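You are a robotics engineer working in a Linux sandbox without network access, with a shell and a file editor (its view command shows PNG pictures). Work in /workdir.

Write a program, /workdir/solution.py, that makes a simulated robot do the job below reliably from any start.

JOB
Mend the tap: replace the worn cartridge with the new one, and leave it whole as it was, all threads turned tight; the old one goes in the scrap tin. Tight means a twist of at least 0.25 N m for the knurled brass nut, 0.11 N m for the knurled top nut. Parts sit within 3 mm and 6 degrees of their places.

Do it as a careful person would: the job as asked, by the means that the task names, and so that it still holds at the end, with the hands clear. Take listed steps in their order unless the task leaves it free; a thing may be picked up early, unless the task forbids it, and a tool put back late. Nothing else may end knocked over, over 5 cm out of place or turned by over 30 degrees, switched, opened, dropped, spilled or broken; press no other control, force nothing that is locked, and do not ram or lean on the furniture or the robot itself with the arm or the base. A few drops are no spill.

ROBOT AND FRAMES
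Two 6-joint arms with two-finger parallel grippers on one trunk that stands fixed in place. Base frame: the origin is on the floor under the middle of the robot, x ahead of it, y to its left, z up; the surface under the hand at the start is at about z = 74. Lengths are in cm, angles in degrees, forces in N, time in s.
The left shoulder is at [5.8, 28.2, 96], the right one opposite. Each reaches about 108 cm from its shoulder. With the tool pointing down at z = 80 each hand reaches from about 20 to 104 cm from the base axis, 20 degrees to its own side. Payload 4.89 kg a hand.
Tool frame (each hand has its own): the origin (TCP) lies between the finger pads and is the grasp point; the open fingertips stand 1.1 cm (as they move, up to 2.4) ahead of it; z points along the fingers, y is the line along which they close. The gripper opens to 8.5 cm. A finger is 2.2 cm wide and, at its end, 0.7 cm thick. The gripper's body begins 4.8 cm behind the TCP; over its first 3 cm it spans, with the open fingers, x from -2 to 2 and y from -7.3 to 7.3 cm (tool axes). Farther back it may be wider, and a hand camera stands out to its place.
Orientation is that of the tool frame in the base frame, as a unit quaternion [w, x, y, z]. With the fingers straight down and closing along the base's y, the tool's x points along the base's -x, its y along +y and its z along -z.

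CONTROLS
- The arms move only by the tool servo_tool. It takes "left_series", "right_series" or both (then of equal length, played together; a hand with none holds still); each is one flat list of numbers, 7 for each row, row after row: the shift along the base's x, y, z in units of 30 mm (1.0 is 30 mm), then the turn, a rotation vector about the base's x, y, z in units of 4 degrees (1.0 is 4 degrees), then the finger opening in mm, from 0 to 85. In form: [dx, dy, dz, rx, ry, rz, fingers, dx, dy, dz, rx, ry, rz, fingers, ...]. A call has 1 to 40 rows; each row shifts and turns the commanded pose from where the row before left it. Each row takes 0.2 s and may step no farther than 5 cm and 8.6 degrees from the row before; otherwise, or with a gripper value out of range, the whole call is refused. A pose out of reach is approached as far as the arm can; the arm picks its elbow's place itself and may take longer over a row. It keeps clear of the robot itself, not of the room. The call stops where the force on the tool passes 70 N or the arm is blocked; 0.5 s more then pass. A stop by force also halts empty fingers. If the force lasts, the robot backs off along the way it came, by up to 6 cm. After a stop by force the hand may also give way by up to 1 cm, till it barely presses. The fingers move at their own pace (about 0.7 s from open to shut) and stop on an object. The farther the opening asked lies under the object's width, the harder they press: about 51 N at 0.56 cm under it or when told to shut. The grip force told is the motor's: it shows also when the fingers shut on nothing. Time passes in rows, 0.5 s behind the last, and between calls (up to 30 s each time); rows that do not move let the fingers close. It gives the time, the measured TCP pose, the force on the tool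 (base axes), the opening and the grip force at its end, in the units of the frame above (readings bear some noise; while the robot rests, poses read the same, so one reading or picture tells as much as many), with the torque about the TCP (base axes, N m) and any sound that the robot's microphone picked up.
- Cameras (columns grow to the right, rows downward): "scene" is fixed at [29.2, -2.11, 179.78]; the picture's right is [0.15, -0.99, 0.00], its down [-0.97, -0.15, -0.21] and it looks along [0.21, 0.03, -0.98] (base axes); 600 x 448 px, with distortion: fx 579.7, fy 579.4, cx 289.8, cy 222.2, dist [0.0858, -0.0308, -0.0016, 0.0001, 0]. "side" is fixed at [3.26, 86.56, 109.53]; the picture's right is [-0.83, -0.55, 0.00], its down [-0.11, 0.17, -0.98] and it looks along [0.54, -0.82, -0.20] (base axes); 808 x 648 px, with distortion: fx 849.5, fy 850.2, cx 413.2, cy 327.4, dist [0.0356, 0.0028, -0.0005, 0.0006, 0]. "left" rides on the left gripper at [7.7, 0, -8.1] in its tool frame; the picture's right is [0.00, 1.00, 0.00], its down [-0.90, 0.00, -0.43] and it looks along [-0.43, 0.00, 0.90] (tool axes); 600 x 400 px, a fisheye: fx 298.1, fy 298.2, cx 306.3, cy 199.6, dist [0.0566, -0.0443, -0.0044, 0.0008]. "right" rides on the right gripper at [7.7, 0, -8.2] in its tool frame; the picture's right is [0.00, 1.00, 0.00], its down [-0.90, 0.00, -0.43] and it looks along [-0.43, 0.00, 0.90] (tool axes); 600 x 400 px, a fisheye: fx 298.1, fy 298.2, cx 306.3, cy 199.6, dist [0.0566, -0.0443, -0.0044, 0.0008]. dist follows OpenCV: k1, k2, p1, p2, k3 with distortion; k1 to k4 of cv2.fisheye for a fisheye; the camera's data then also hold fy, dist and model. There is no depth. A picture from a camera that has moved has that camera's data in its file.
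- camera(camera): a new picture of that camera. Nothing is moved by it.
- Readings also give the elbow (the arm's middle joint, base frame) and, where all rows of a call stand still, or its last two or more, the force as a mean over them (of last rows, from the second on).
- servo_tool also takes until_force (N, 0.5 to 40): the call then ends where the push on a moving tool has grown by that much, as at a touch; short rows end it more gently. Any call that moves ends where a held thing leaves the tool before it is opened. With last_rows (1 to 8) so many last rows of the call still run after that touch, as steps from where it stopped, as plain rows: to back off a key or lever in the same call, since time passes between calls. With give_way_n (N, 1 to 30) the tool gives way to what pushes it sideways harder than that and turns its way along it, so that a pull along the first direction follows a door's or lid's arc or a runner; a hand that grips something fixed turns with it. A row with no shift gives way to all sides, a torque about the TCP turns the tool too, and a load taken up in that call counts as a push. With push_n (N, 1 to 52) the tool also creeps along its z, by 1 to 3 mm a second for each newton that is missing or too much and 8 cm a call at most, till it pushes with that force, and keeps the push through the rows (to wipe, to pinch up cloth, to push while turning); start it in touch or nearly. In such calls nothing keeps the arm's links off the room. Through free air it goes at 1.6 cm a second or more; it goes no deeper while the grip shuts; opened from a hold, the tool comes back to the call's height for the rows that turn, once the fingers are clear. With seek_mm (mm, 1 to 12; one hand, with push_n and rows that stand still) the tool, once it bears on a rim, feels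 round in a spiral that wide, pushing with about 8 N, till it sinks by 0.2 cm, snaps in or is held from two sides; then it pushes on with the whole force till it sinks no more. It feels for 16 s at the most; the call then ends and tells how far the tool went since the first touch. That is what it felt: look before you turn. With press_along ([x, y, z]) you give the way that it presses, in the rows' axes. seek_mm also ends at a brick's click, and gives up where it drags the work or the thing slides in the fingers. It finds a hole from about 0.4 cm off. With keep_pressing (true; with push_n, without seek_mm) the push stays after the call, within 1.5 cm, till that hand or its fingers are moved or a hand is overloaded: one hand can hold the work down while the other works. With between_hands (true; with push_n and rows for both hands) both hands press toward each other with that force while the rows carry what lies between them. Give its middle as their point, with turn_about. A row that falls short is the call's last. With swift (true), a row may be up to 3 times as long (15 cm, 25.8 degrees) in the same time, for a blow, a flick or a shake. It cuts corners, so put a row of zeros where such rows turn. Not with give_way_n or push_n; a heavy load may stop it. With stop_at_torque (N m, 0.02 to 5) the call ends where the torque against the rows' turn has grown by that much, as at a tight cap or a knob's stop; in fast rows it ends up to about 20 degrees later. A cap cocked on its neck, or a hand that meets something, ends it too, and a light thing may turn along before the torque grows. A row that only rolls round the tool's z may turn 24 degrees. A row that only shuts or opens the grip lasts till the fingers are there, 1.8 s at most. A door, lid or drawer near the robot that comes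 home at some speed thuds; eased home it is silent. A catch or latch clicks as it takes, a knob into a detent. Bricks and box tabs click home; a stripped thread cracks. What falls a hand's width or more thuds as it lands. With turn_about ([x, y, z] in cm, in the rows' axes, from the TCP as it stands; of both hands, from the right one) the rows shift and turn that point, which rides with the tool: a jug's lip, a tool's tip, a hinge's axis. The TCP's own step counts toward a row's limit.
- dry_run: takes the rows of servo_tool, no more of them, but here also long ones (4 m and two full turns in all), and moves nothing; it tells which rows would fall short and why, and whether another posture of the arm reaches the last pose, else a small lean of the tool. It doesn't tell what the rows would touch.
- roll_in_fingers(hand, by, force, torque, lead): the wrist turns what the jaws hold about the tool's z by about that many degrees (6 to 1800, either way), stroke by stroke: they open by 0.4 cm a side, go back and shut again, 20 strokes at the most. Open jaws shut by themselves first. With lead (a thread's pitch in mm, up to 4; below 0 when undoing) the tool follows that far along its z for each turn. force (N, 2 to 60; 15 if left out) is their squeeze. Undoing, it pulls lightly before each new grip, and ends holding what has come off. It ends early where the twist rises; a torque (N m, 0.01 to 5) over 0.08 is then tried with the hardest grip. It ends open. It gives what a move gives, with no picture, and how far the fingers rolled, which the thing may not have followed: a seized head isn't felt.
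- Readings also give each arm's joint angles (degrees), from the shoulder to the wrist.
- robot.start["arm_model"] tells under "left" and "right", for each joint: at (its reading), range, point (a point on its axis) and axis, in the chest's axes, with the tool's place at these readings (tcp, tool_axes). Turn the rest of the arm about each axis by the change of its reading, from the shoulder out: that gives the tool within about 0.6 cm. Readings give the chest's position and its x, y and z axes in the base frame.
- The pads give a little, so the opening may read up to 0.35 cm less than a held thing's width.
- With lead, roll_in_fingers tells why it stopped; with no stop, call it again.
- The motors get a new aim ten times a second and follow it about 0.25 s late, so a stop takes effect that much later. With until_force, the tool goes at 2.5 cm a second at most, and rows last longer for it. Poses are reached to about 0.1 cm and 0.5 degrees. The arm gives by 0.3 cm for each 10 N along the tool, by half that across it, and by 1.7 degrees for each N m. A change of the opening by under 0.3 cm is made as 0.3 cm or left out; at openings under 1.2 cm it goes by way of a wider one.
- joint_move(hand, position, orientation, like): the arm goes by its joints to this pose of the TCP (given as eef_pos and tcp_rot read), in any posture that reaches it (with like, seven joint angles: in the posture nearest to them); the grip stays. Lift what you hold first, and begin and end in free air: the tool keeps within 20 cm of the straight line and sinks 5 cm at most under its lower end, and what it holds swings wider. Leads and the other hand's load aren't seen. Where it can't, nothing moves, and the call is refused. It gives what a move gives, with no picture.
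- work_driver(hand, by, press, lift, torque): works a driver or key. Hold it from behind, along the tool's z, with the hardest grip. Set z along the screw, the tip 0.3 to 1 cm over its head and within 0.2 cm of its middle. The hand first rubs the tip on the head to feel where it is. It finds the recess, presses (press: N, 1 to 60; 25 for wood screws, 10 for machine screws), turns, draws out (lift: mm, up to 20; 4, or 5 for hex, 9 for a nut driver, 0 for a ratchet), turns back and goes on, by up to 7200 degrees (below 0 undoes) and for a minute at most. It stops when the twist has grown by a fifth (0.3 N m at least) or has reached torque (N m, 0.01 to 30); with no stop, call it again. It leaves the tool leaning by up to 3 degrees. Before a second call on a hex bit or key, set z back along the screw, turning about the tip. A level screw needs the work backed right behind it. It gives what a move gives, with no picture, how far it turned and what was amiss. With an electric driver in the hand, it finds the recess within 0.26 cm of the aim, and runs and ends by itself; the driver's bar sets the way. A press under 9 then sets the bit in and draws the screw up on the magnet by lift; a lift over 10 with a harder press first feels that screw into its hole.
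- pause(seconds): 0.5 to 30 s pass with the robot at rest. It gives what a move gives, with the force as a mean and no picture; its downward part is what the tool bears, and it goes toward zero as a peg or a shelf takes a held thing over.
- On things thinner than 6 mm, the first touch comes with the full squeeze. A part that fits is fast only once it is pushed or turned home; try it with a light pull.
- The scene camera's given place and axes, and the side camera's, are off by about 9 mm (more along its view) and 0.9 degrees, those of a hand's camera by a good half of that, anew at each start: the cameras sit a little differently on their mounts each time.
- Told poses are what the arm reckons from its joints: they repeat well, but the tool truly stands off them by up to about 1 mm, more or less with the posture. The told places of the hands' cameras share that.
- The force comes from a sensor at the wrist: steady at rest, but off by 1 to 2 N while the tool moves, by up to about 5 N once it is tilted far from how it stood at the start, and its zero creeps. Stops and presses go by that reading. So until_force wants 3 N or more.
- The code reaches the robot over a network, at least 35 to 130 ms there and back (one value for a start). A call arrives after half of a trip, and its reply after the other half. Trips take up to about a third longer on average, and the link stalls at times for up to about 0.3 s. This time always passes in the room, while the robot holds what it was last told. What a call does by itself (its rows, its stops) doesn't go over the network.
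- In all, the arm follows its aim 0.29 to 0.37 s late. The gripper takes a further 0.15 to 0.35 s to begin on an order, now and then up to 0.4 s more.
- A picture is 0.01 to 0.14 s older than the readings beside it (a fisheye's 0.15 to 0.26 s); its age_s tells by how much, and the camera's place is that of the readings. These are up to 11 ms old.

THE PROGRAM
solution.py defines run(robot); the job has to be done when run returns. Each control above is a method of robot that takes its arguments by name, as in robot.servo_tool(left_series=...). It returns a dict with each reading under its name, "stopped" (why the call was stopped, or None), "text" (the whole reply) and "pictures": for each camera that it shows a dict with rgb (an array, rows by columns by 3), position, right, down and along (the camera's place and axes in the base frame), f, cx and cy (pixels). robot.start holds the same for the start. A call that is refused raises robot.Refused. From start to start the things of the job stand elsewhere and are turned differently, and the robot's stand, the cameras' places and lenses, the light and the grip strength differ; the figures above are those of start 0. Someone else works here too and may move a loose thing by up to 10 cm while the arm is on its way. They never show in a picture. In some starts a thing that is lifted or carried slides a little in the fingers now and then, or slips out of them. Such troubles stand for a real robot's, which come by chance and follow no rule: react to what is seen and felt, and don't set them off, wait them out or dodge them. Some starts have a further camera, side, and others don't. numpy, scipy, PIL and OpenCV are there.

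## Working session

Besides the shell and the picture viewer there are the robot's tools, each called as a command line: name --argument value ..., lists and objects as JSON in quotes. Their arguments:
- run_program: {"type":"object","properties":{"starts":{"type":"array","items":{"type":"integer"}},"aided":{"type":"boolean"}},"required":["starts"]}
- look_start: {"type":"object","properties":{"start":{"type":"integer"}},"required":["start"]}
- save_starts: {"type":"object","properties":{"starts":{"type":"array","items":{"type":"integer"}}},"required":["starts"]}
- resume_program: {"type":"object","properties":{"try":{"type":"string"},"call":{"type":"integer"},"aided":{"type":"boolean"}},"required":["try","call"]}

Start 0 reads:
clock: 0.0
left_eef_pos: [57.86, 27.88, 108.55]
left_tcp_rot: [0.0, 0.0, 1.0, 0.0]
left_ft_force: [0.2, 0.3, 0.0]
left_wrist_torque: [-0.04, 0.03, 0.0]
left_finger_gap: 8.52
left_grip_force: 0.2
left_joint angles: [0.8, 4.3, 0.0, 93.9, 98.3, 90.0, 0.8]
left_elbow: [9.21, 41.3, 138.4]
right_eef_pos: [52.87, -27.2, 106.45]
right_tcp_rot: [0.0, 0.0, 1.0, 0.0]
right_ft_force: [0.2, 0.0, -0.2]
right_wrist_torque: [0.0, 0.02, 0.0]
right_finger_gap: 8.52
right_grip_force: 0.0
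right_joint angles: [1.7, -1.5, 0.0, 103.0, 101.5, 90.0, 1.8]
right_elbow: [4.88, -41.28, 138.48]
chest position: [0.01, -0.01, 96.02]
chest axes: [[1.0, -0.0002, 0.0], [0.0002, 1.0, 0.0], [0.0, 0.0, 1.0]]
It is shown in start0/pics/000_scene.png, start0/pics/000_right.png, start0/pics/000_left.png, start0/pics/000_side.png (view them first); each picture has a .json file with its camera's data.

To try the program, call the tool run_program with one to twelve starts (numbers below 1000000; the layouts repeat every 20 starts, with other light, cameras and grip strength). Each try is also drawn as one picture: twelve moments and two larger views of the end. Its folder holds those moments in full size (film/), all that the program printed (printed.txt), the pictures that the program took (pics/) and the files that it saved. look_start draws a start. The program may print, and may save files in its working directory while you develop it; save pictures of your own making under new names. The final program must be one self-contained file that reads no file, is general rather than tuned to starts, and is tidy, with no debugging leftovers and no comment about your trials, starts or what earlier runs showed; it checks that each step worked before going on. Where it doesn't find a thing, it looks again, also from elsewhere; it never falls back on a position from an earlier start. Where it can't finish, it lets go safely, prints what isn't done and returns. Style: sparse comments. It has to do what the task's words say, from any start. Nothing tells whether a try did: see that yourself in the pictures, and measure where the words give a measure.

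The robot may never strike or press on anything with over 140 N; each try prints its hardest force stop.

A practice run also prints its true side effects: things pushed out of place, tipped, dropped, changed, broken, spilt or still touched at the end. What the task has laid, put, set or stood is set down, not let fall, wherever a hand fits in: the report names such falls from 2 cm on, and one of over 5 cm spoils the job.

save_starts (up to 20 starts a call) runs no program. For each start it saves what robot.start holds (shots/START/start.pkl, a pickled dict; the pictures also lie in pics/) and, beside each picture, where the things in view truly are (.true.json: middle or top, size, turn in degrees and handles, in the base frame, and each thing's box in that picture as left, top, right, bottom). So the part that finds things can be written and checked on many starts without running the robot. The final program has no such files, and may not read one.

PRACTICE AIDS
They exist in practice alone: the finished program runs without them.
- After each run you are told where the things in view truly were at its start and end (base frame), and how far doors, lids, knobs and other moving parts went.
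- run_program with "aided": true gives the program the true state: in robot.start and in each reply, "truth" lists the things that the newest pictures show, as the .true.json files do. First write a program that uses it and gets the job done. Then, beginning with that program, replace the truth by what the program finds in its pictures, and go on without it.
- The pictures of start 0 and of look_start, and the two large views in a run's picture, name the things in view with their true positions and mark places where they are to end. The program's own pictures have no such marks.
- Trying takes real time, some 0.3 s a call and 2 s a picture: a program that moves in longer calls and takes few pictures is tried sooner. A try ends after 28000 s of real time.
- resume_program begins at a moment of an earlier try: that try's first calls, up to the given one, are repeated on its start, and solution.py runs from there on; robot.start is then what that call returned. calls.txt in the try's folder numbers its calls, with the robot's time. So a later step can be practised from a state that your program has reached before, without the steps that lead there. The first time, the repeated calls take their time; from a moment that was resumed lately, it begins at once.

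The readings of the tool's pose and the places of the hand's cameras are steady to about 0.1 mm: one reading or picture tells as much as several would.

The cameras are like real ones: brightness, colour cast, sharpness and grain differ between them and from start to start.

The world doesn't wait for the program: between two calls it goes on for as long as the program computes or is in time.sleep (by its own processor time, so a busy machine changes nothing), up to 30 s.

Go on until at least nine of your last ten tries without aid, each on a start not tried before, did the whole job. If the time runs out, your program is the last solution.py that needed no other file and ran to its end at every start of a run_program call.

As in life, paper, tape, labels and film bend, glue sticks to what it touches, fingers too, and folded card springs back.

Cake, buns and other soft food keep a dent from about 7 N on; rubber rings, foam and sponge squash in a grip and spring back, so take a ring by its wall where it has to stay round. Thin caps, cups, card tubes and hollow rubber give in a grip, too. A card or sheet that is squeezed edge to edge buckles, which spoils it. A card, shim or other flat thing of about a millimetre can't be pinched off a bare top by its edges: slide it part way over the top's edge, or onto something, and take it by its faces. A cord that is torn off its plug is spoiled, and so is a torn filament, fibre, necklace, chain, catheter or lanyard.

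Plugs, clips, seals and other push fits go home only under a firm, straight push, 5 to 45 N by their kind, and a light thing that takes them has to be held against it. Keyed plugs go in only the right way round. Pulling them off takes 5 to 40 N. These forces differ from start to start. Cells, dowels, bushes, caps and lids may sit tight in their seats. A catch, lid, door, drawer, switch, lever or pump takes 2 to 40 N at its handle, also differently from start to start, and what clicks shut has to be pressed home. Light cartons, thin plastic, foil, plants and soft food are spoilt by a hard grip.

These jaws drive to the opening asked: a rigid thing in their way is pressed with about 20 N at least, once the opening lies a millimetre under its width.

```bash
cd /workdir && ls -laR . | head -50 && cat start0/pics/*.json && nproc && free -g && python3 -c "import cv2, scipy, numpy; print(cv2.__version__, scipy.__version__, numpy.__version__)"; pip list 2>/dev/null
```

```text
.:
total 16
drwxr-xr-x  4 agent agent 4096 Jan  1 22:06 .
drwxr-xr-x 22 root  root  4096 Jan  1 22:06 ..
drwxr-xr-x  2 agent agent 4096 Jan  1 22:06 pics
drwxr-xr-x  3 agent agent 4096 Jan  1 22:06 start0

./pics:
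total 8
drwxr-xr-x 2 agent agent 4096 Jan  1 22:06 .
drwxr-xr-x 4 agent agent 4096 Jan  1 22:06 ..

./start0:
total 12
drwxr-xr-x 3 agent agent 4096 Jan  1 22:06 .
drwxr-xr-x 4 agent agent 4096 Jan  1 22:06 ..
drwxr-xr-x 2 agent agent 4096 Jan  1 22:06 pics

./start0/pics:
total 1880
drwxr-xr-x 2 agent agent   4096 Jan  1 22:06 .
drwxr-xr-x 3 agent agent   4096 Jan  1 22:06 ..
-rw-r--r-- 1 agent agent    272 Jan  1  1970 000_left.json
-rw-r--r-- 1 agent agent 362700 Jan  1  1970 000_left.png
-rw-r--r-- 1 agent agent    272 Jan  1  1970 000_right.json
-rw-r--r-- 1 agent agent 392082 Jan  1  1970 000_right.png
-rw-r--r-- 1 agent agent    273 Jan  1  1970 000_scene.json
-rw-r--r-- 1 agent agent 375167 Jan  1  1970 000_scene.png
-rw-r--r-- 1 agent agent    274 Jan  1  1970 000_side.json
-rw-r--r-- 1 agent agent 763372 Jan  1  1970 000_side.png
{"position": [50.26, 27.87, 116.72], "right": [-0.0009, 1.0, -0.0017], "down": [0.9023, 0.0015, 0.4312], "along": [0.4312, -0.0012, -0.9023], "f": 298.1, "cx": 306.3, "cy": 199.6, "fy": 298.2, "dist": [0.0566, -0.0443, -0.0044, 0.0008], "model": "fisheye", "age_s": 0.187}{"position": [45.26, -27.25, 114.49], "right": [0.0001, 1.0, -0.0015], "down": [0.9024, 0.0004, 0.4308], "along": [0.4308, -0.0013, -0.9024], "f": 298.1, "cx": 306.3, "cy": 199.6, "fy": 298.2, "dist": [0.0566, -0.0443, -0.0044, 0.0008], "model": "fisheye", "age_s": 0.196}{"position": [29.2, -2.11, 179.78], "right": [0.152, -0.9884, 0.0], "down": [-0.9659, -0.1485, -0.2119], "along": [0.2094, 0.0322, -0.9773], "f": 579.7, "cx": 289.8, "cy": 222.2, "fy": 579.4, "dist": [0.0858, -0.0308, -0.0016, 0.0001, 0], "model": "radial", "age_s": 0.046}{"position": [3.26, 86.56, 109.53], "right": [-0.8342, -0.5514, 0.0], "down": [-0.1121, 0.1697, -0.9791], "along": [0.5399, -0.8168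, -0.2034], "f": 849.5, "cx": 413.2, "cy": 327.4, "fy": 850.2, "dist": [0.0356, 0.0028, -0.0005, 0.0006, 0], "model": "radial", "age_s": 0.052}2
               total        used        free      shared  buff/cache   available
Mem:               3           0           3           0           0           3
Swap:              0           0           0
4.12.0 1.16.1 2.3.5
```

View /workdir/start0/pics/000_scene.png

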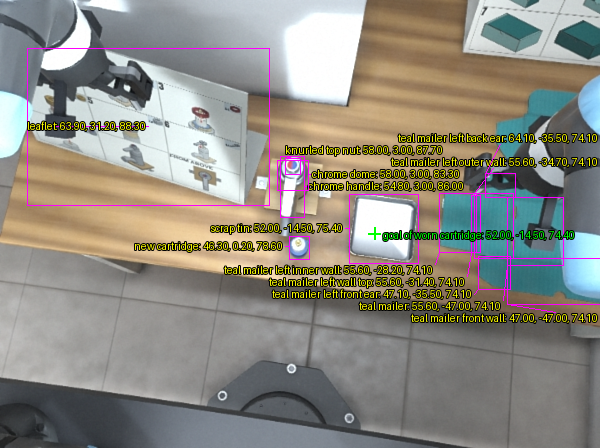

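View /workdir/start0/pics/000_right.png

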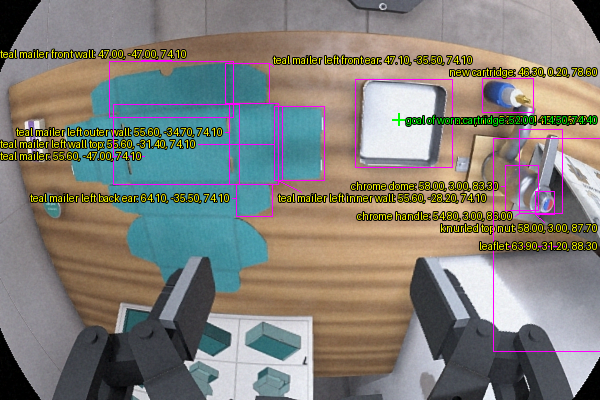

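View /workdir/start0/pics/000_left.png

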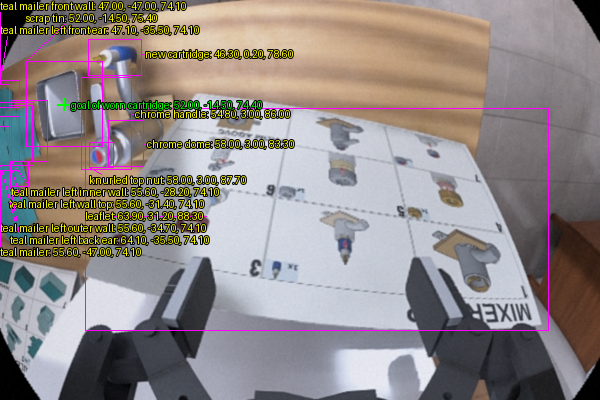

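View /workdir/start0/pics/000_side.png

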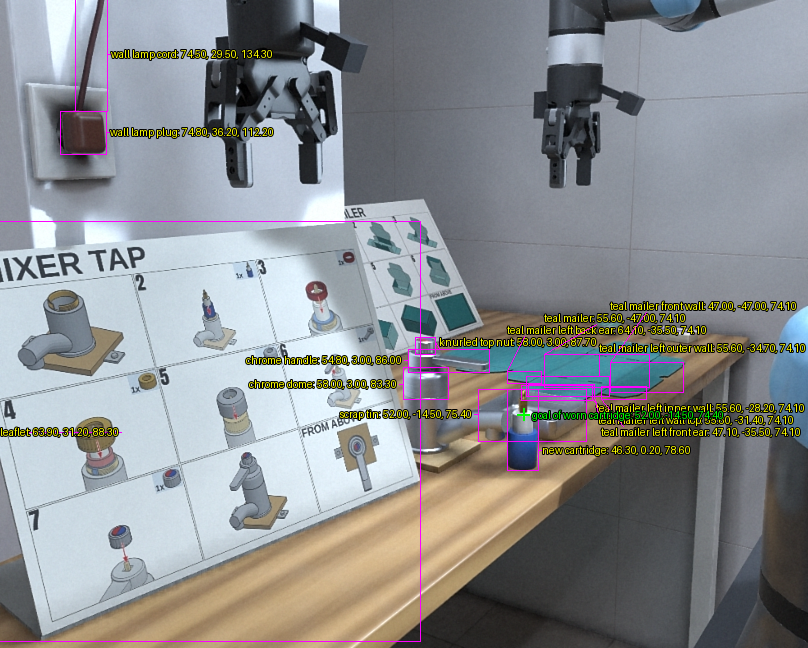

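save_starts --starts '[0,1,2,3,4,5,6,7,8,9,10,11,12,13,14,15,16,17,18,19]'

```text
shots/0: start.pkl, pics/000_scene.true.json, pics/000_right.true.json, pics/000_left.true.json, pics/000_side.true.json
shots/1: start.pkl, pics/000_scene.true.json, pics/000_right.true.json, pics/000_left.true.json, pics/000_side.true.json
shots/2: start.pkl, pics/000_scene.true.json, pics/000_right.true.json, pics/000_left.true.json, pics/000_side.true.json
shots/3: start.pkl, pics/000_scene.true.json, pics/000_right.true.json, pics/000_left.true.json, pics/000_side.true.json
shots/4: start.pkl, pics/000_scene.true.json, pics/000_right.true.json, pics/000_left.true.json, pics/000_side.true.json
shots/5: start.pkl, pics/000_scene.true.json, pics/000_right.true.json, pics/000_left.true.json, pics/000_side.true.json
shots/6: start.pkl, pics/000_scene.true.json, pics/000_right.true.json, pics/000_left.true.json, pics/000_side.true.json
shots/7: start.pkl, pics/000_scene.true.json, pics/000_right.true.json, pics/000_left.true.json, pics/000_side.true.json
shots/8: start.pkl, pics/000_scene.true.json, pics/000_right.true.json, pics/000_left.true.json, pics/000_side.true.json
shots/9: start.pkl, pics/000_scene.true.json, pics/000_right.true.json, pics/000_left.true.json, pics/000_side.true.json
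shots/10: start.pkl, pics/000_scene.true.json, pics/000_right.true.json, pics/000_left.true.json, pics/000_side.true.json
shots/11: start.pkl, pics/000_scene.true.json, pics/000_right.true.json, pics/000_left.true.json, pics/000_side.true.json
shots/12: start.pkl, pics/000_scene.true.json, pics/000_right.true.json, pics/000_left.true.json, pics/000_side.true.json
shots/13: start.pkl, pics/000_scene.true.json, pics/000_right.true.json, pics/000_left.true.json, pics/000_side.true.json
shots/14: start.pkl, pics/000_scene.true.json, pics/000_right.true.json, pics/000_left.true.json, pics/000_side.true.json
shots/15: start.pkl, pics/000_scene.true.json, pics/000_right.true.json, pics/000_left.true.json, pics/000_side.true.json
shots/16: start.pkl, pics/000_scene.true.json, pics/000_right.true.json, pics/000_left.true.json, pics/000_side.true.json
shots/17: start.pkl, pics/000_scene.true.json, pics/000_right.true.json, pics/000_left.true.json, pics/000_side.true.json
shots/18: start.pkl, pics/000_scene.true.json, pics/000_right.true.json, pics/000_left.true.json, pics/000_side.true.json
shots/19: start.pkl, pics/000_scene.true.json, pics/000_right.true.json, pics/000_left.true.json, pics/000_side.true.json
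```

```bash
cd /workdir && ls -R shots/0 && for f in shots/0/pics/*.true.json; do echo $f; cat $f; echo; done; python3 -c "
import pickle
s=pickle.load(open('shots/0/start.pkl','rb'))
for k,v in s.items():
    if k=='pictures':
        for c,p in v.items(): print(c,{kk:(vv.shape if hasattr(vv,'shape') and kk=='rgb' else vv) for kk,vv in p.items()})
    else: print(k,repr(v))
"
```

```text
shots/0:
pics
start.pkl

shots/0/pics:
000_left.json
000_left.png
000_left.true.json
000_right.json
000_right.png
000_right.true.json
000_scene.json
000_scene.png
000_scene.true.json
000_side.json
000_side.png
000_side.true.json
shots/0/pics/000_left.true.json
{"time_s": 0.0, "things": [{"name": "new cartridge", "centre": [46.3, 0.2, 78.6], "size": [3.5, 3.8, 9.3], "yaw": 37.0, "tilt": 0, "foot_top_z": [74.0, 83.3], "box": [88, 39, 141, 75]}, {"name": "chrome handle", "centre": [54.8, 3.0, 86.0], "size": [4.0, 10.5, 1.8], "yaw": -90.0, "tilt": 0, "foot_top_z": [85.1, 86.9], "box": [81, 77, 131, 169]}, {"name": "chrome dome", "centre": [58.0, 3.0, 83.3], "size": [5.4, 5.4, 3.0], "yaw": -90.0, "tilt": 0, "foot_top_z": [81.8, 84.9], "box": [108, 120, 143, 166]}, {"name": "knurled top nut", "centre": [58.0, 3.0, 87.7], "size": [2.5, 2.5, 1.5], "yaw": -90.0, "tilt": 0, "foot_top_z": [86.9, 88.4], "box": [89, 142, 113, 167]}, {"name": "scrap tin", "top": [52.0, -14.5, 74.4], "size": [10.6, 10.6], "yaw": -90.0}, {"name": "wall lamp plug", "centre": [74.8, 36.2, 112.2], "size": [3.4, 3.8, 4.3], "yaw": -90.0, "tilt": 90, "foot_top_z": [110.3, 114.1]}, {"name": "leaflet", "centre": [63.9, 31.2, 88.3], "size": [42.0, 14.5, 28.7], "yaw": -100.0, "tilt": 0, "foot_top_z": [74.0, 102.7], "box": [85, 108, 548, 330]}, {"name": "wall lamp cord", "centre": [74.5, 29.5, 134.3], "corners": [[74.7, 23.4, 154.5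], [74.2, 36.2, 114.2], [74.2, 36.2, 114.2], [74.7, 23.4, 154.5]], "top_z": 154.5}, {"name": "teal mailer left inner wall", "centre": [55.6, -28.2, 74.1], "handles": [[55.6, -26.1, 74.1]], "moves": "turns", "axis": [1.0, 0.0, 0.0], "pivot": [55.6, -31.1, 74.1], "now": 0.0, "shut_open": [90.0, 0.0], "box": [11, 100, 47, 161]}, {"name": "teal mailer left wall top", "centre": [55.6, -31.4, 74.1], "moves": "turns", "axis": [1.0, 0.0, 0.0], "pivot": [55.6, -31.8, 74.1], "now": 0.0, "shut_open": [90.0, 0.0], "box": [9, 105, 32, 161]}, {"name": "teal mailer left outer wall", "centre": [55.6, -34.7, 74.1], "moves": "turns", "axis": [1.0, 0.0, 0.0], "pivot": [55.6, -37.7, 74.1], "now": -0.0, "shut_open": [90.0, 0.0], "box": [-3, 102, 33, 165]}, {"name": "teal mailer left front ear", "centre": [47.1, -35.5, 74.1], "handles": [[47.5, -33.6, 74.1]], "moves": "turns", "axis": [1.0, 0.0, 0.0], "pivot": [46.9, -38.0, 74.1], "now": -0.0, "shut_open": [90.0, 0.0], "box": [-5, 80, 19, 116]}, {"name": "scrap tin", "centre": [52.0, -14.5, 75.4], "size": [11.5, 11.5, 2.8], "yaw": -90.0, "tilt": 0, "foot_top_z": [74.0, 76.8], "box": [26, 61, 102, 146]}, {"name": "teal mailer left back ear", "centre": [64.1, -35.5, 74.1], "handles": [[63.7, -33.6, 74.1]], "moves": "turns", "axis": [1.0, 0.0, 0.0], "pivot": [64.3, -38.0, 74.1], "now": 0.0, "shut_open": [90.0, 0.0], "box": [10, 161, 28, 186]}, {"name": "teal mailer", "centre": [55.6, -47.0, 74.1], "size": [18.6, 11.3, 0.3], "yaw": -90.0, "tilt": 0, "foot_top_z": [74.0, 74.3], "box": [-28, 107, 19, 170]}, {"name": "teal mailer front wall", "centre": [47.0, -47.0, 74.1], "moves": "turns", "axis": [0.0, 1.0, 0.0], "pivot": [49.9, -47.0, 74.1], "now": 0.0, "shut_open": [90.0, 0.0], "box": [-23, 84, 9, 126]}]}
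shots/0/pics/000_right.true.json
{"time_s": 0.0, "things": [{"name": "new cartridge", "centre": [46.3, 0.2, 78.6], "size": [3.5, 3.8, 9.3], "yaw": 37.0, "tilt": 0, "foot_top_z": [74.0, 83.3], "box": [482, 78, 533, 112]}, {"name": "chrome handle", "centre": [54.8, 3.0, 86.0], "size": [4.0, 10.5, 1.8], "yaw": -90.0, "tilt": 0, "foot_top_z": [85.1, 86.9], "box": [519, 129, 562, 213]}, {"name": "chrome dome", "centre": [58.0, 3.0, 83.3], "size": [5.4, 5.4, 3.0], "yaw": -90.0, "tilt": 0, "foot_top_z": [81.8, 84.9], "box": [505, 165, 538, 210]}, {"name": "knurled top nut", "centre": [58.0, 3.0, 87.7], "size": [2.5, 2.5, 1.5], "yaw": -90.0, "tilt": 0, "foot_top_z": [86.9, 88.4], "box": [535, 191, 554, 214]}, {"name": "scrap tin", "top": [52.0, -14.5, 74.4], "size": [10.6, 10.6], "yaw": -90.0}, {"name": "wall lamp plug", "centre": [74.8, 36.2, 112.2], "size": [3.4, 3.8, 4.3], "yaw": -90.0, "tilt": 90, "foot_top_z": [110.3, 114.1]}, {"name": "leaflet", "centre": [63.9, 31.2, 88.3], "size": [42.0, 14.5, 28.7], "yaw": -100.0, "tilt": 0, "foot_top_z": [74.0, 102.7], "box": [493, 138, 640, 351]}, {"name": "wall lamp cord", "centre": [74.5, 29.5, 134.3], "corners": [[74.7, 23.4, 154.5], [74.2, 36.2, 114.2], [74.2, 36.2, 114.2], [74.7, 23.4, 154.5]], "top_z": 154.5}, {"name": "teal mailer left inner wall", "centre": [55.6, -28.2, 74.1], "handles": [[55.6, -26.1, 74.1]], "moves": "turns", "axis": [1.0, 0.0, 0.0], "pivot": [55.6, -31.1, 74.1], "now": 0.0, "shut_open": [90.0, 0.0], "box": [278, 106, 324, 180]}, {"name": "teal mailer left wall top", "centre": [55.6, -31.4, 74.1], "moves": "turns", "axis": [1.0, 0.0, 0.0], "pivot": [55.6, -31.8, 74.1], "now": 0.0, "shut_open": [90.0, 0.0], "box": [274, 106, 282, 180]}, {"name": "teal mailer left outer wall", "centre": [55.6, -34.7, 74.1], "moves":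 "turns", "axis": [1.0, 0.0, 0.0], "pivot": [55.6, -37.7, 74.1], "now": -0.0, "shut_open": [90.0, 0.0], "box": [229, 103, 278, 184]}, {"name": "teal mailer left front ear", "centre": [47.1, -35.5, 74.1], "handles": [[47.5, -33.6, 74.1]], "moves": "turns", "axis": [1.0, 0.0, 0.0], "pivot": [46.9, -38.0, 74.1], "now": -0.0, "shut_open": [90.0, 0.0], "box": [225, 63, 269, 103]}, {"name": "scrap tin", "centre": [52.0, -14.5, 75.4], "size": [11.5, 11.5, 2.8], "yaw": -90.0, "tilt": 0, "foot_top_z": [74.0, 76.8], "box": [355, 79, 452, 167]}, {"name": "teal mailer left back ear", "centre": [64.1, -35.5, 74.1], "handles": [[63.7, -33.6, 74.1]], "moves": "turns", "axis": [1.0, 0.0, 0.0], "pivot": [64.3, -38.0, 74.1], "now": 0.0, "shut_open": [90.0, 0.0], "box": [236, 184, 272, 216]}, {"name": "teal mailer", "centre": [55.6, -47.0, 74.1], "size": [18.6, 11.3, 0.3], "yaw": -90.0, "tilt": 0, "foot_top_z": [74.0, 74.3], "box": [113, 104, 239, 184]}, {"name": "teal mailer front wall", "centre": [47.0, -47.0, 74.1], "moves": "turns", "axis": [0.0, 1.0, 0.0], "pivot": [49.9, -47.0, 74.1], "now": 0.0, "shut_open": [90.0, 0.0], "box": [109, 61, 233, 117]}]}
shots/0/pics/000_scene.true.json
{"time_s": 0.0, "things": [{"name": "new cartridge", "centre": [46.3, 0.2, 78.6], "size": [3.5, 3.8, 9.3], "yaw": 37.0, "tilt": 0, "foot_top_z": [74.0, 83.3], "box": [289, 236, 309, 259]}, {"name": "chrome handle", "centre": [54.8, 3.0, 86.0], "size": [4.0, 10.5, 1.8], "yaw": -90.0, "tilt": 0, "foot_top_z": [85.1, 86.9], "box": [280, 156, 304, 217]}, {"name": "chrome dome", "centre": [58.0, 3.0, 83.3], "size": [5.4, 5.4, 3.0], "yaw": -90.0, "tilt": 0, "foot_top_z": [81.8, 84.9], "box": [277, 160, 308, 190]}, {"name": "knurled top nut", "centre": [58.0, 3.0, 87.7], "size": [2.5, 2.5, 1.5], "yaw": -90.0, "tilt":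 0, "foot_top_z": [86.9, 88.4], "box": [285, 158, 300, 174]}, {"name": "scrap tin", "top": [52.0, -14.5, 74.4], "size": [10.6, 10.6], "yaw": -90.0}, {"name": "wall lamp plug", "centre": [74.8, 36.2, 112.2], "size": [3.4, 3.8, 4.3], "yaw": -90.0, "tilt": 90, "foot_top_z": [110.3, 114.1]}, {"name": "leaflet", "centre": [63.9, 31.2, 88.3], "size": [42.0, 14.5, 28.7], "yaw": -100.0, "tilt": 0, "foot_top_z": [74.0, 102.7], "box": [27, 48, 269, 205]}, {"name": "wall lamp cord", "centre": [74.5, 29.5, 134.3], "corners": [[74.7, 23.4, 154.5], [74.2, 36.2, 114.2], [74.2, 36.2, 114.2], [74.7, 23.4, 154.5]], "top_z": 154.5}, {"name": "teal mailer left inner wall", "centre": [55.6, -28.2, 74.1], "handles": [[55.6, -26.1, 74.1]], "moves": "turns", "axis": [1.0, 0.0, 0.0], "pivot": [55.6, -31.1, 74.1], "now": 0.0, "shut_open": [90.0, 0.0], "box": [439, 193, 476, 252]}, {"name": "teal mailer left wall top", "centre": [55.6, -31.4, 74.1], "moves": "turns", "axis": [1.0, 0.0, 0.0], "pivot": [55.6, -31.8, 74.1], "now": 0.0, "shut_open": [90.0, 0.0], "box": [471, 195, 480, 252]}, {"name": "teal mailer left outer wall", "centre": [55.6, -34.7, 74.1], "moves": "turns", "axis": [1.0, 0.0, 0.0], "pivot": [55.6, -37.7, 74.1], "now": -0.0, "shut_open": [90.0, 0.0], "box": [474, 193, 513, 258]}, {"name": "teal mailer left front ear", "centre": [47.1, -35.5, 74.1], "handles": [[47.5, -33.6, 74.1]], "moves": "turns", "axis": [1.0, 0.0, 0.0], "pivot": [46.9, -38.0, 74.1], "now": -0.0, "shut_open": [90.0, 0.0], "box": [478, 256, 510, 289]}, {"name": "scrap tin", "centre": [52.0, -14.5, 75.4], "size": [11.5, 11.5, 2.8], "yaw": -90.0, "tilt": 0, "foot_top_z": [74.0, 76.8], "box": [349, 194, 418, 263]}, {"name": "teal mailer left back ear", "centre": [64.1, -35.5, 74.1], "handles": [[63.7, -33.6, 74.1]],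 "moves": "turns", "axis": [1.0, 0.0, 0.0], "pivot": [64.3, -38.0, 74.1], "now": 0.0, "shut_open": [90.0, 0.0], "box": [485, 173, 515, 197]}, {"name": "teal mailer", "centre": [55.6, -47.0, 74.1], "size": [18.6, 11.3, 0.3], "yaw": -90.0, "tilt": 0, "foot_top_z": [74.0, 74.3], "box": [507, 197, 563, 265]}, {"name": "teal mailer front wall", "centre": [47.0, -47.0, 74.1], "moves": "turns", "axis": [0.0, 1.0, 0.0], "pivot": [49.9, -47.0, 74.1], "now": 0.0, "shut_open": [90.0, 0.0], "box": [507, 258, 603, 304]}]}
shots/0/pics/000_side.true.json
{"time_s": 0.0, "things": [{"name": "new cartridge", "centre": [46.3, 0.2, 78.6], "size": [3.5, 3.8, 9.3], "yaw": 37.0, "tilt": 0, "foot_top_z": [74.0, 83.3], "box": [507, 389, 538, 470]}, {"name": "chrome handle", "centre": [54.8, 3.0, 86.0], "size": [4.0, 10.5, 1.8], "yaw": -90.0, "tilt": 0, "foot_top_z": [85.1, 86.9], "box": [408, 349, 489, 372]}, {"name": "chrome dome", "centre": [58.0, 3.0, 83.3], "size": [5.4, 5.4, 3.0], "yaw": -90.0, "tilt": 0, "foot_top_z": [81.8, 84.9], "box": [403, 367, 448, 399]}, {"name": "knurled top nut", "centre": [58.0, 3.0, 87.7], "size": [2.5, 2.5, 1.5], "yaw": -90.0, "tilt": 0, "foot_top_z": [86.9, 88.4], "box": [415, 337, 435, 354]}, {"name": "scrap tin", "top": [52.0, -14.5, 74.4], "size": [10.6, 10.6], "yaw": -90.0}, {"name": "wall lamp plug", "centre": [74.8, 36.2, 112.2], "size": [3.4, 3.8, 4.3], "yaw": -90.0, "tilt": 90, "foot_top_z": [110.3, 114.1], "box": [60, 111, 106, 154]}, {"name": "leaflet", "centre": [63.9, 31.2, 88.3], "size": [42.0, 14.5, 28.7], "yaw": -100.0, "tilt": 0, "foot_top_z": [74.0, 102.7], "box": [-5, 221, 420, 641]}, {"name": "wall lamp cord", "centre": [74.5, 29.5, 134.3], "corners": [[74.7, 23.4, 154.5], [74.2, 36.2, 114.2], [74.2, 36.2, 114.2], [74.7, 23.4, 154.5]], "top_z":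 154.5, "box": [75, -8, 107, 111]}, {"name": "teal mailer left inner wall", "centre": [55.6, -28.2, 74.1], "handles": [[55.6, -26.1, 74.1]], "moves": "turns", "axis": [1.0, 0.0, 0.0], "pivot": [55.6, -31.1, 74.1], "now": 0.0, "shut_open": [90.0, 0.0], "box": [521, 385, 592, 400]}, {"name": "teal mailer left wall top", "centre": [55.6, -31.4, 74.1], "moves": "turns", "axis": [1.0, 0.0, 0.0], "pivot": [55.6, -31.8, 74.1], "now": 0.0, "shut_open": [90.0, 0.0], "box": [528, 384, 594, 396]}, {"name": "teal mailer left outer wall", "centre": [55.6, -34.7, 74.1], "moves": "turns", "axis": [1.0, 0.0, 0.0], "pivot": [55.6, -37.7, 74.1], "now": -0.0, "shut_open": [90.0, 0.0], "box": [526, 376, 609, 396]}, {"name": "teal mailer left front ear", "centre": [47.1, -35.5, 74.1], "handles": [[47.5, -33.6, 74.1]], "moves": "turns", "axis": [1.0, 0.0, 0.0], "pivot": [46.9, -38.0, 74.1], "now": -0.0, "shut_open": [90.0, 0.0], "box": [601, 386, 646, 399]}, {"name": "scrap tin", "centre": [52.0, -14.5, 75.4], "size": [11.5, 11.5, 2.8], "yaw": -90.0, "tilt": 0, "foot_top_z": [74.0, 76.8], "box": [478, 389, 586, 441]}, {"name": "teal mailer left back ear", "centre": [64.1, -35.5, 74.1], "handles": [[63.7, -33.6, 74.1]], "moves": "turns", "axis": [1.0, 0.0, 0.0], "pivot": [64.3, -38.0, 74.1], "now": 0.0, "shut_open": [90.0, 0.0], "box": [507, 371, 541, 383]}, {"name": "teal mailer", "centre": [55.6, -47.0, 74.1], "size": [18.6, 11.3, 0.3], "yaw": -90.0, "tilt": 0, "foot_top_z": [74.0, 74.3], "box": [544, 354, 649, 387]}, {"name": "teal mailer front wall", "centre": [47.0, -47.0, 74.1], "moves": "turns", "axis": [0.0, 1.0, 0.0], "pivot": [49.9, -47.0, 74.1], "now": 0.0, "shut_open": [90.0, 0.0], "box": [610, 362, 683, 392]}]}
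stopped None
text 'clock: 0.0\nleft_eef_pos: [57.86, 27.88, 108.55]\nleft_tcp_rot: [0.0, 0.0, 1.0, 0.0]\nleft_ft_force: [0.2, 0.3, 0.0]\nleft_wrist_torque: [-0.04, 0.03, 0.0]\nleft_finger_gap: 8.52\nleft_grip_force: 0.2\nleft_joint angles: [0.8, 4.3, 0.0, 93.9, 98.3, 90.0, 0.8]\nleft_elbow: [9.21, 41.3, 138.4]\nright_eef_pos: [52.87, -27.2, 106.45]\nright_tcp_rot: [0.0, 0.0, 1.0, 0.0]\nright_ft_force: [0.2, 0.0, -0.2]\nright_wrist_torque: [0.0, 0.02, 0.0]\nright_finger_gap: 8.52\nright_grip_force: 0.0\nright_joint angles: [1.7, -1.5, 0.0, 103.0, 101.5, 90.0, 1.8]\nright_elbow: [4.88, -41.28, 138.48]\nchest position: [0.01, -0.01, 96.02]\nchest axes: [[1.0, -0.0002, 0.0], [0.0002, 1.0, 0.0], [0.0, 0.0, 1.0]]'
clock 0.0
left_eef_pos [57.86, 27.88, 108.55]
left_tcp_rot [0.0, 0.0, 1.0, 0.0]
left_ft_force [0.2, 0.3, 0.0]
left_wrist_torque [-0.04, 0.03, 0.0]
left_finger_gap 8.52
left_grip_force 0.2
left_joint angles [0.8, 4.3, 0.0, 93.9, 98.3, 90.0, 0.8]
left_elbow [9.21, 41.3, 138.4]
right_eef_pos [52.87, -27.2, 106.45]
right_tcp_rot [0.0, 0.0, 1.0, 0.0]
right_ft_force [0.2, 0.0, -0.2]
right_wrist_torque [0.0, 0.02, 0.0]
right_finger_gap 8.52
right_grip_force 0.0
right_joint angles [1.7, -1.5, 0.0, 103.0, 101.5, 90.0, 1.8]
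right_elbow [4.88, -41.28, 138.48]
chest position [0.01, -0.01, 96.02]
chest axes [[1.0, -0.0002, 0.0], [0.0002, 1.0, 0.0], [0.0, 0.0, 1.0]]
scene {'position': array([ 29.2 ,  -2.11, 179.78]), 'right': array([ 0.152 , -0.9884,  0.    ]), 'down': array([-0.9659, -0.1485, -0.2119]), 'along': array([ 0.2094,  0.0322, -0.9773]), 'f': 579.7, 'cx': 289.8, 'cy': 222.2, 'fy': 579.4, 'dist': array([ 0.0858, -0.0308, -0.0016,  0.0001,  0.    ]), 'model': 'radial', 'age_s': 0.046, 'rgb': (448, 600, 3)}
right {'position': array([ 45.26, -27.25, 114.49]), 'right': array([ 1.0e-04,  1.0e+00, -1.5e-03]), 'down': array([9.024e-01, 4.000e-04, 4.308e-01]), 'along': array([ 0.4308, -0.0013, -0.9024]), 'f': 298.1, 'cx': 306.3, 'cy': 199.6, 'fy': 298.2, 'dist': array([ 0.0566, -0.0443, -0.0044,  0.0008]), 'model': 'fisheye', 'age_s': 0.196, 'rgb': (400, 600, 3)}
left {'position': array([ 50.26,  27.87, 116.72]), 'right': array([-9.0e-04,  1.0e+00, -1.7e-03]), 'down': array([0.9023, 0.0015, 0.4312]), 'along': array([ 0.4312, -0.0012, -0.9023]), 'f': 298.1, 'cx': 306.3, 'cy': 199.6, 'fy': 298.2, 'dist': array([ 0.0566, -0.0443, -0.0044,  0.0008]), 'model': 'fisheye', 'age_s': 0.187, 'rgb': (400, 600, 3)}
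side {'position': array([  3.26,  86.56, 109.53]), 'right': array([-0.8342, -0.5514,  0.    ]), 'down': array([-0.1121,  0.1697, -0.9791]), 'along': array([ 0.5399, -0.8168, -0.2034]), 'f': 849.5, 'cx': 413.2, 'cy': 327.4, 'fy': 850.2, 'dist': array([ 0.0356,  0.0028, -0.0005,  0.0006,  0.    ]), 'model': 'radial', 'age_s': 0.052, 'rgb': (648, 808, 3)}
arm_model {'left': {'at': [0.78, 4.35, 0.01, 93.89, 98.28, 89.98, 0.81], 'range': [[-170.0, 170.0], [-95.0, 112.0], [0.0, 0.0], [2.0, 164.0], [-66.0, 273.0], [-170.0, 170.0], [-175.0, 175.0]], 'point': [[6.0, 42.0, 0.0], [5.81, 28.2, 0.0], [5.81, 28.2, 0.0], [9.21, 41.26, 42.38], [48.0, 40.73, 36.76], [47.83, 28.03, 36.76], [57.84, 27.89, 26.77]], 'axis': [[0.0, 0.0, -1.0], [0.0136, 0.9999, 0.0], [0.0, 0.0, 0.0], [0.0136, 0.9999, 0.0], [-0.0136, -0.9999, 0.0], [0.9999, -0.0136, 0.0007], [-0.0007, 0.0004, 1.0]], 'slides': [False, False, False, False, False, False, False], 'tcp': [57.85, 27.89, 12.56], 'tool_axes': [[-1.0, -0.0006, -0.0007], [-0.0006, 1.0, -0.0004], [0.0007, -0.0004, -1.0]]}, 'right': {'at': [1.72, -1.5, 0.0, 103.04, 101.53, 90.01, 1.76], 'range': [[-170.0, 170.0], [-95.0, 112.0], [0.0, 0.0], [2.0, 164.0], [-66.0, 273.0], [-170.0, 170.0], [-175.0, 175.0]], 'point': [[6.0, -42.0, 0.0], [5.59, -28.21, 0.0], [5.59, -28.21, 0.0], [4.87, -41.33, 42.49], [43.26, -40.18, 34.65], [42.87, -27.48, 34.65], [52.87, -27.19, 24.65]], 'axis': [[0.0, 0.0, 1.0], [-0.0301, 0.9995, 0.0], [0.0, 0.0, 0.0], [-0.0301, 0.9995, 0.0], [0.0301, -0.9995, 0.0], [-0.9995, -0.0301, 0.0001], [-0.0001, -0.0002, -1.0]], 'slides': [False, False, False, False, False, False, False], 'tcp': [52.87, -27.19, 10.44], 'tool_axes': [[-1.0, 0.0006, 0.0001], [0.0006, 1.0, -0.0002], [-0.0001, -0.0002, -1.0]]}}
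```

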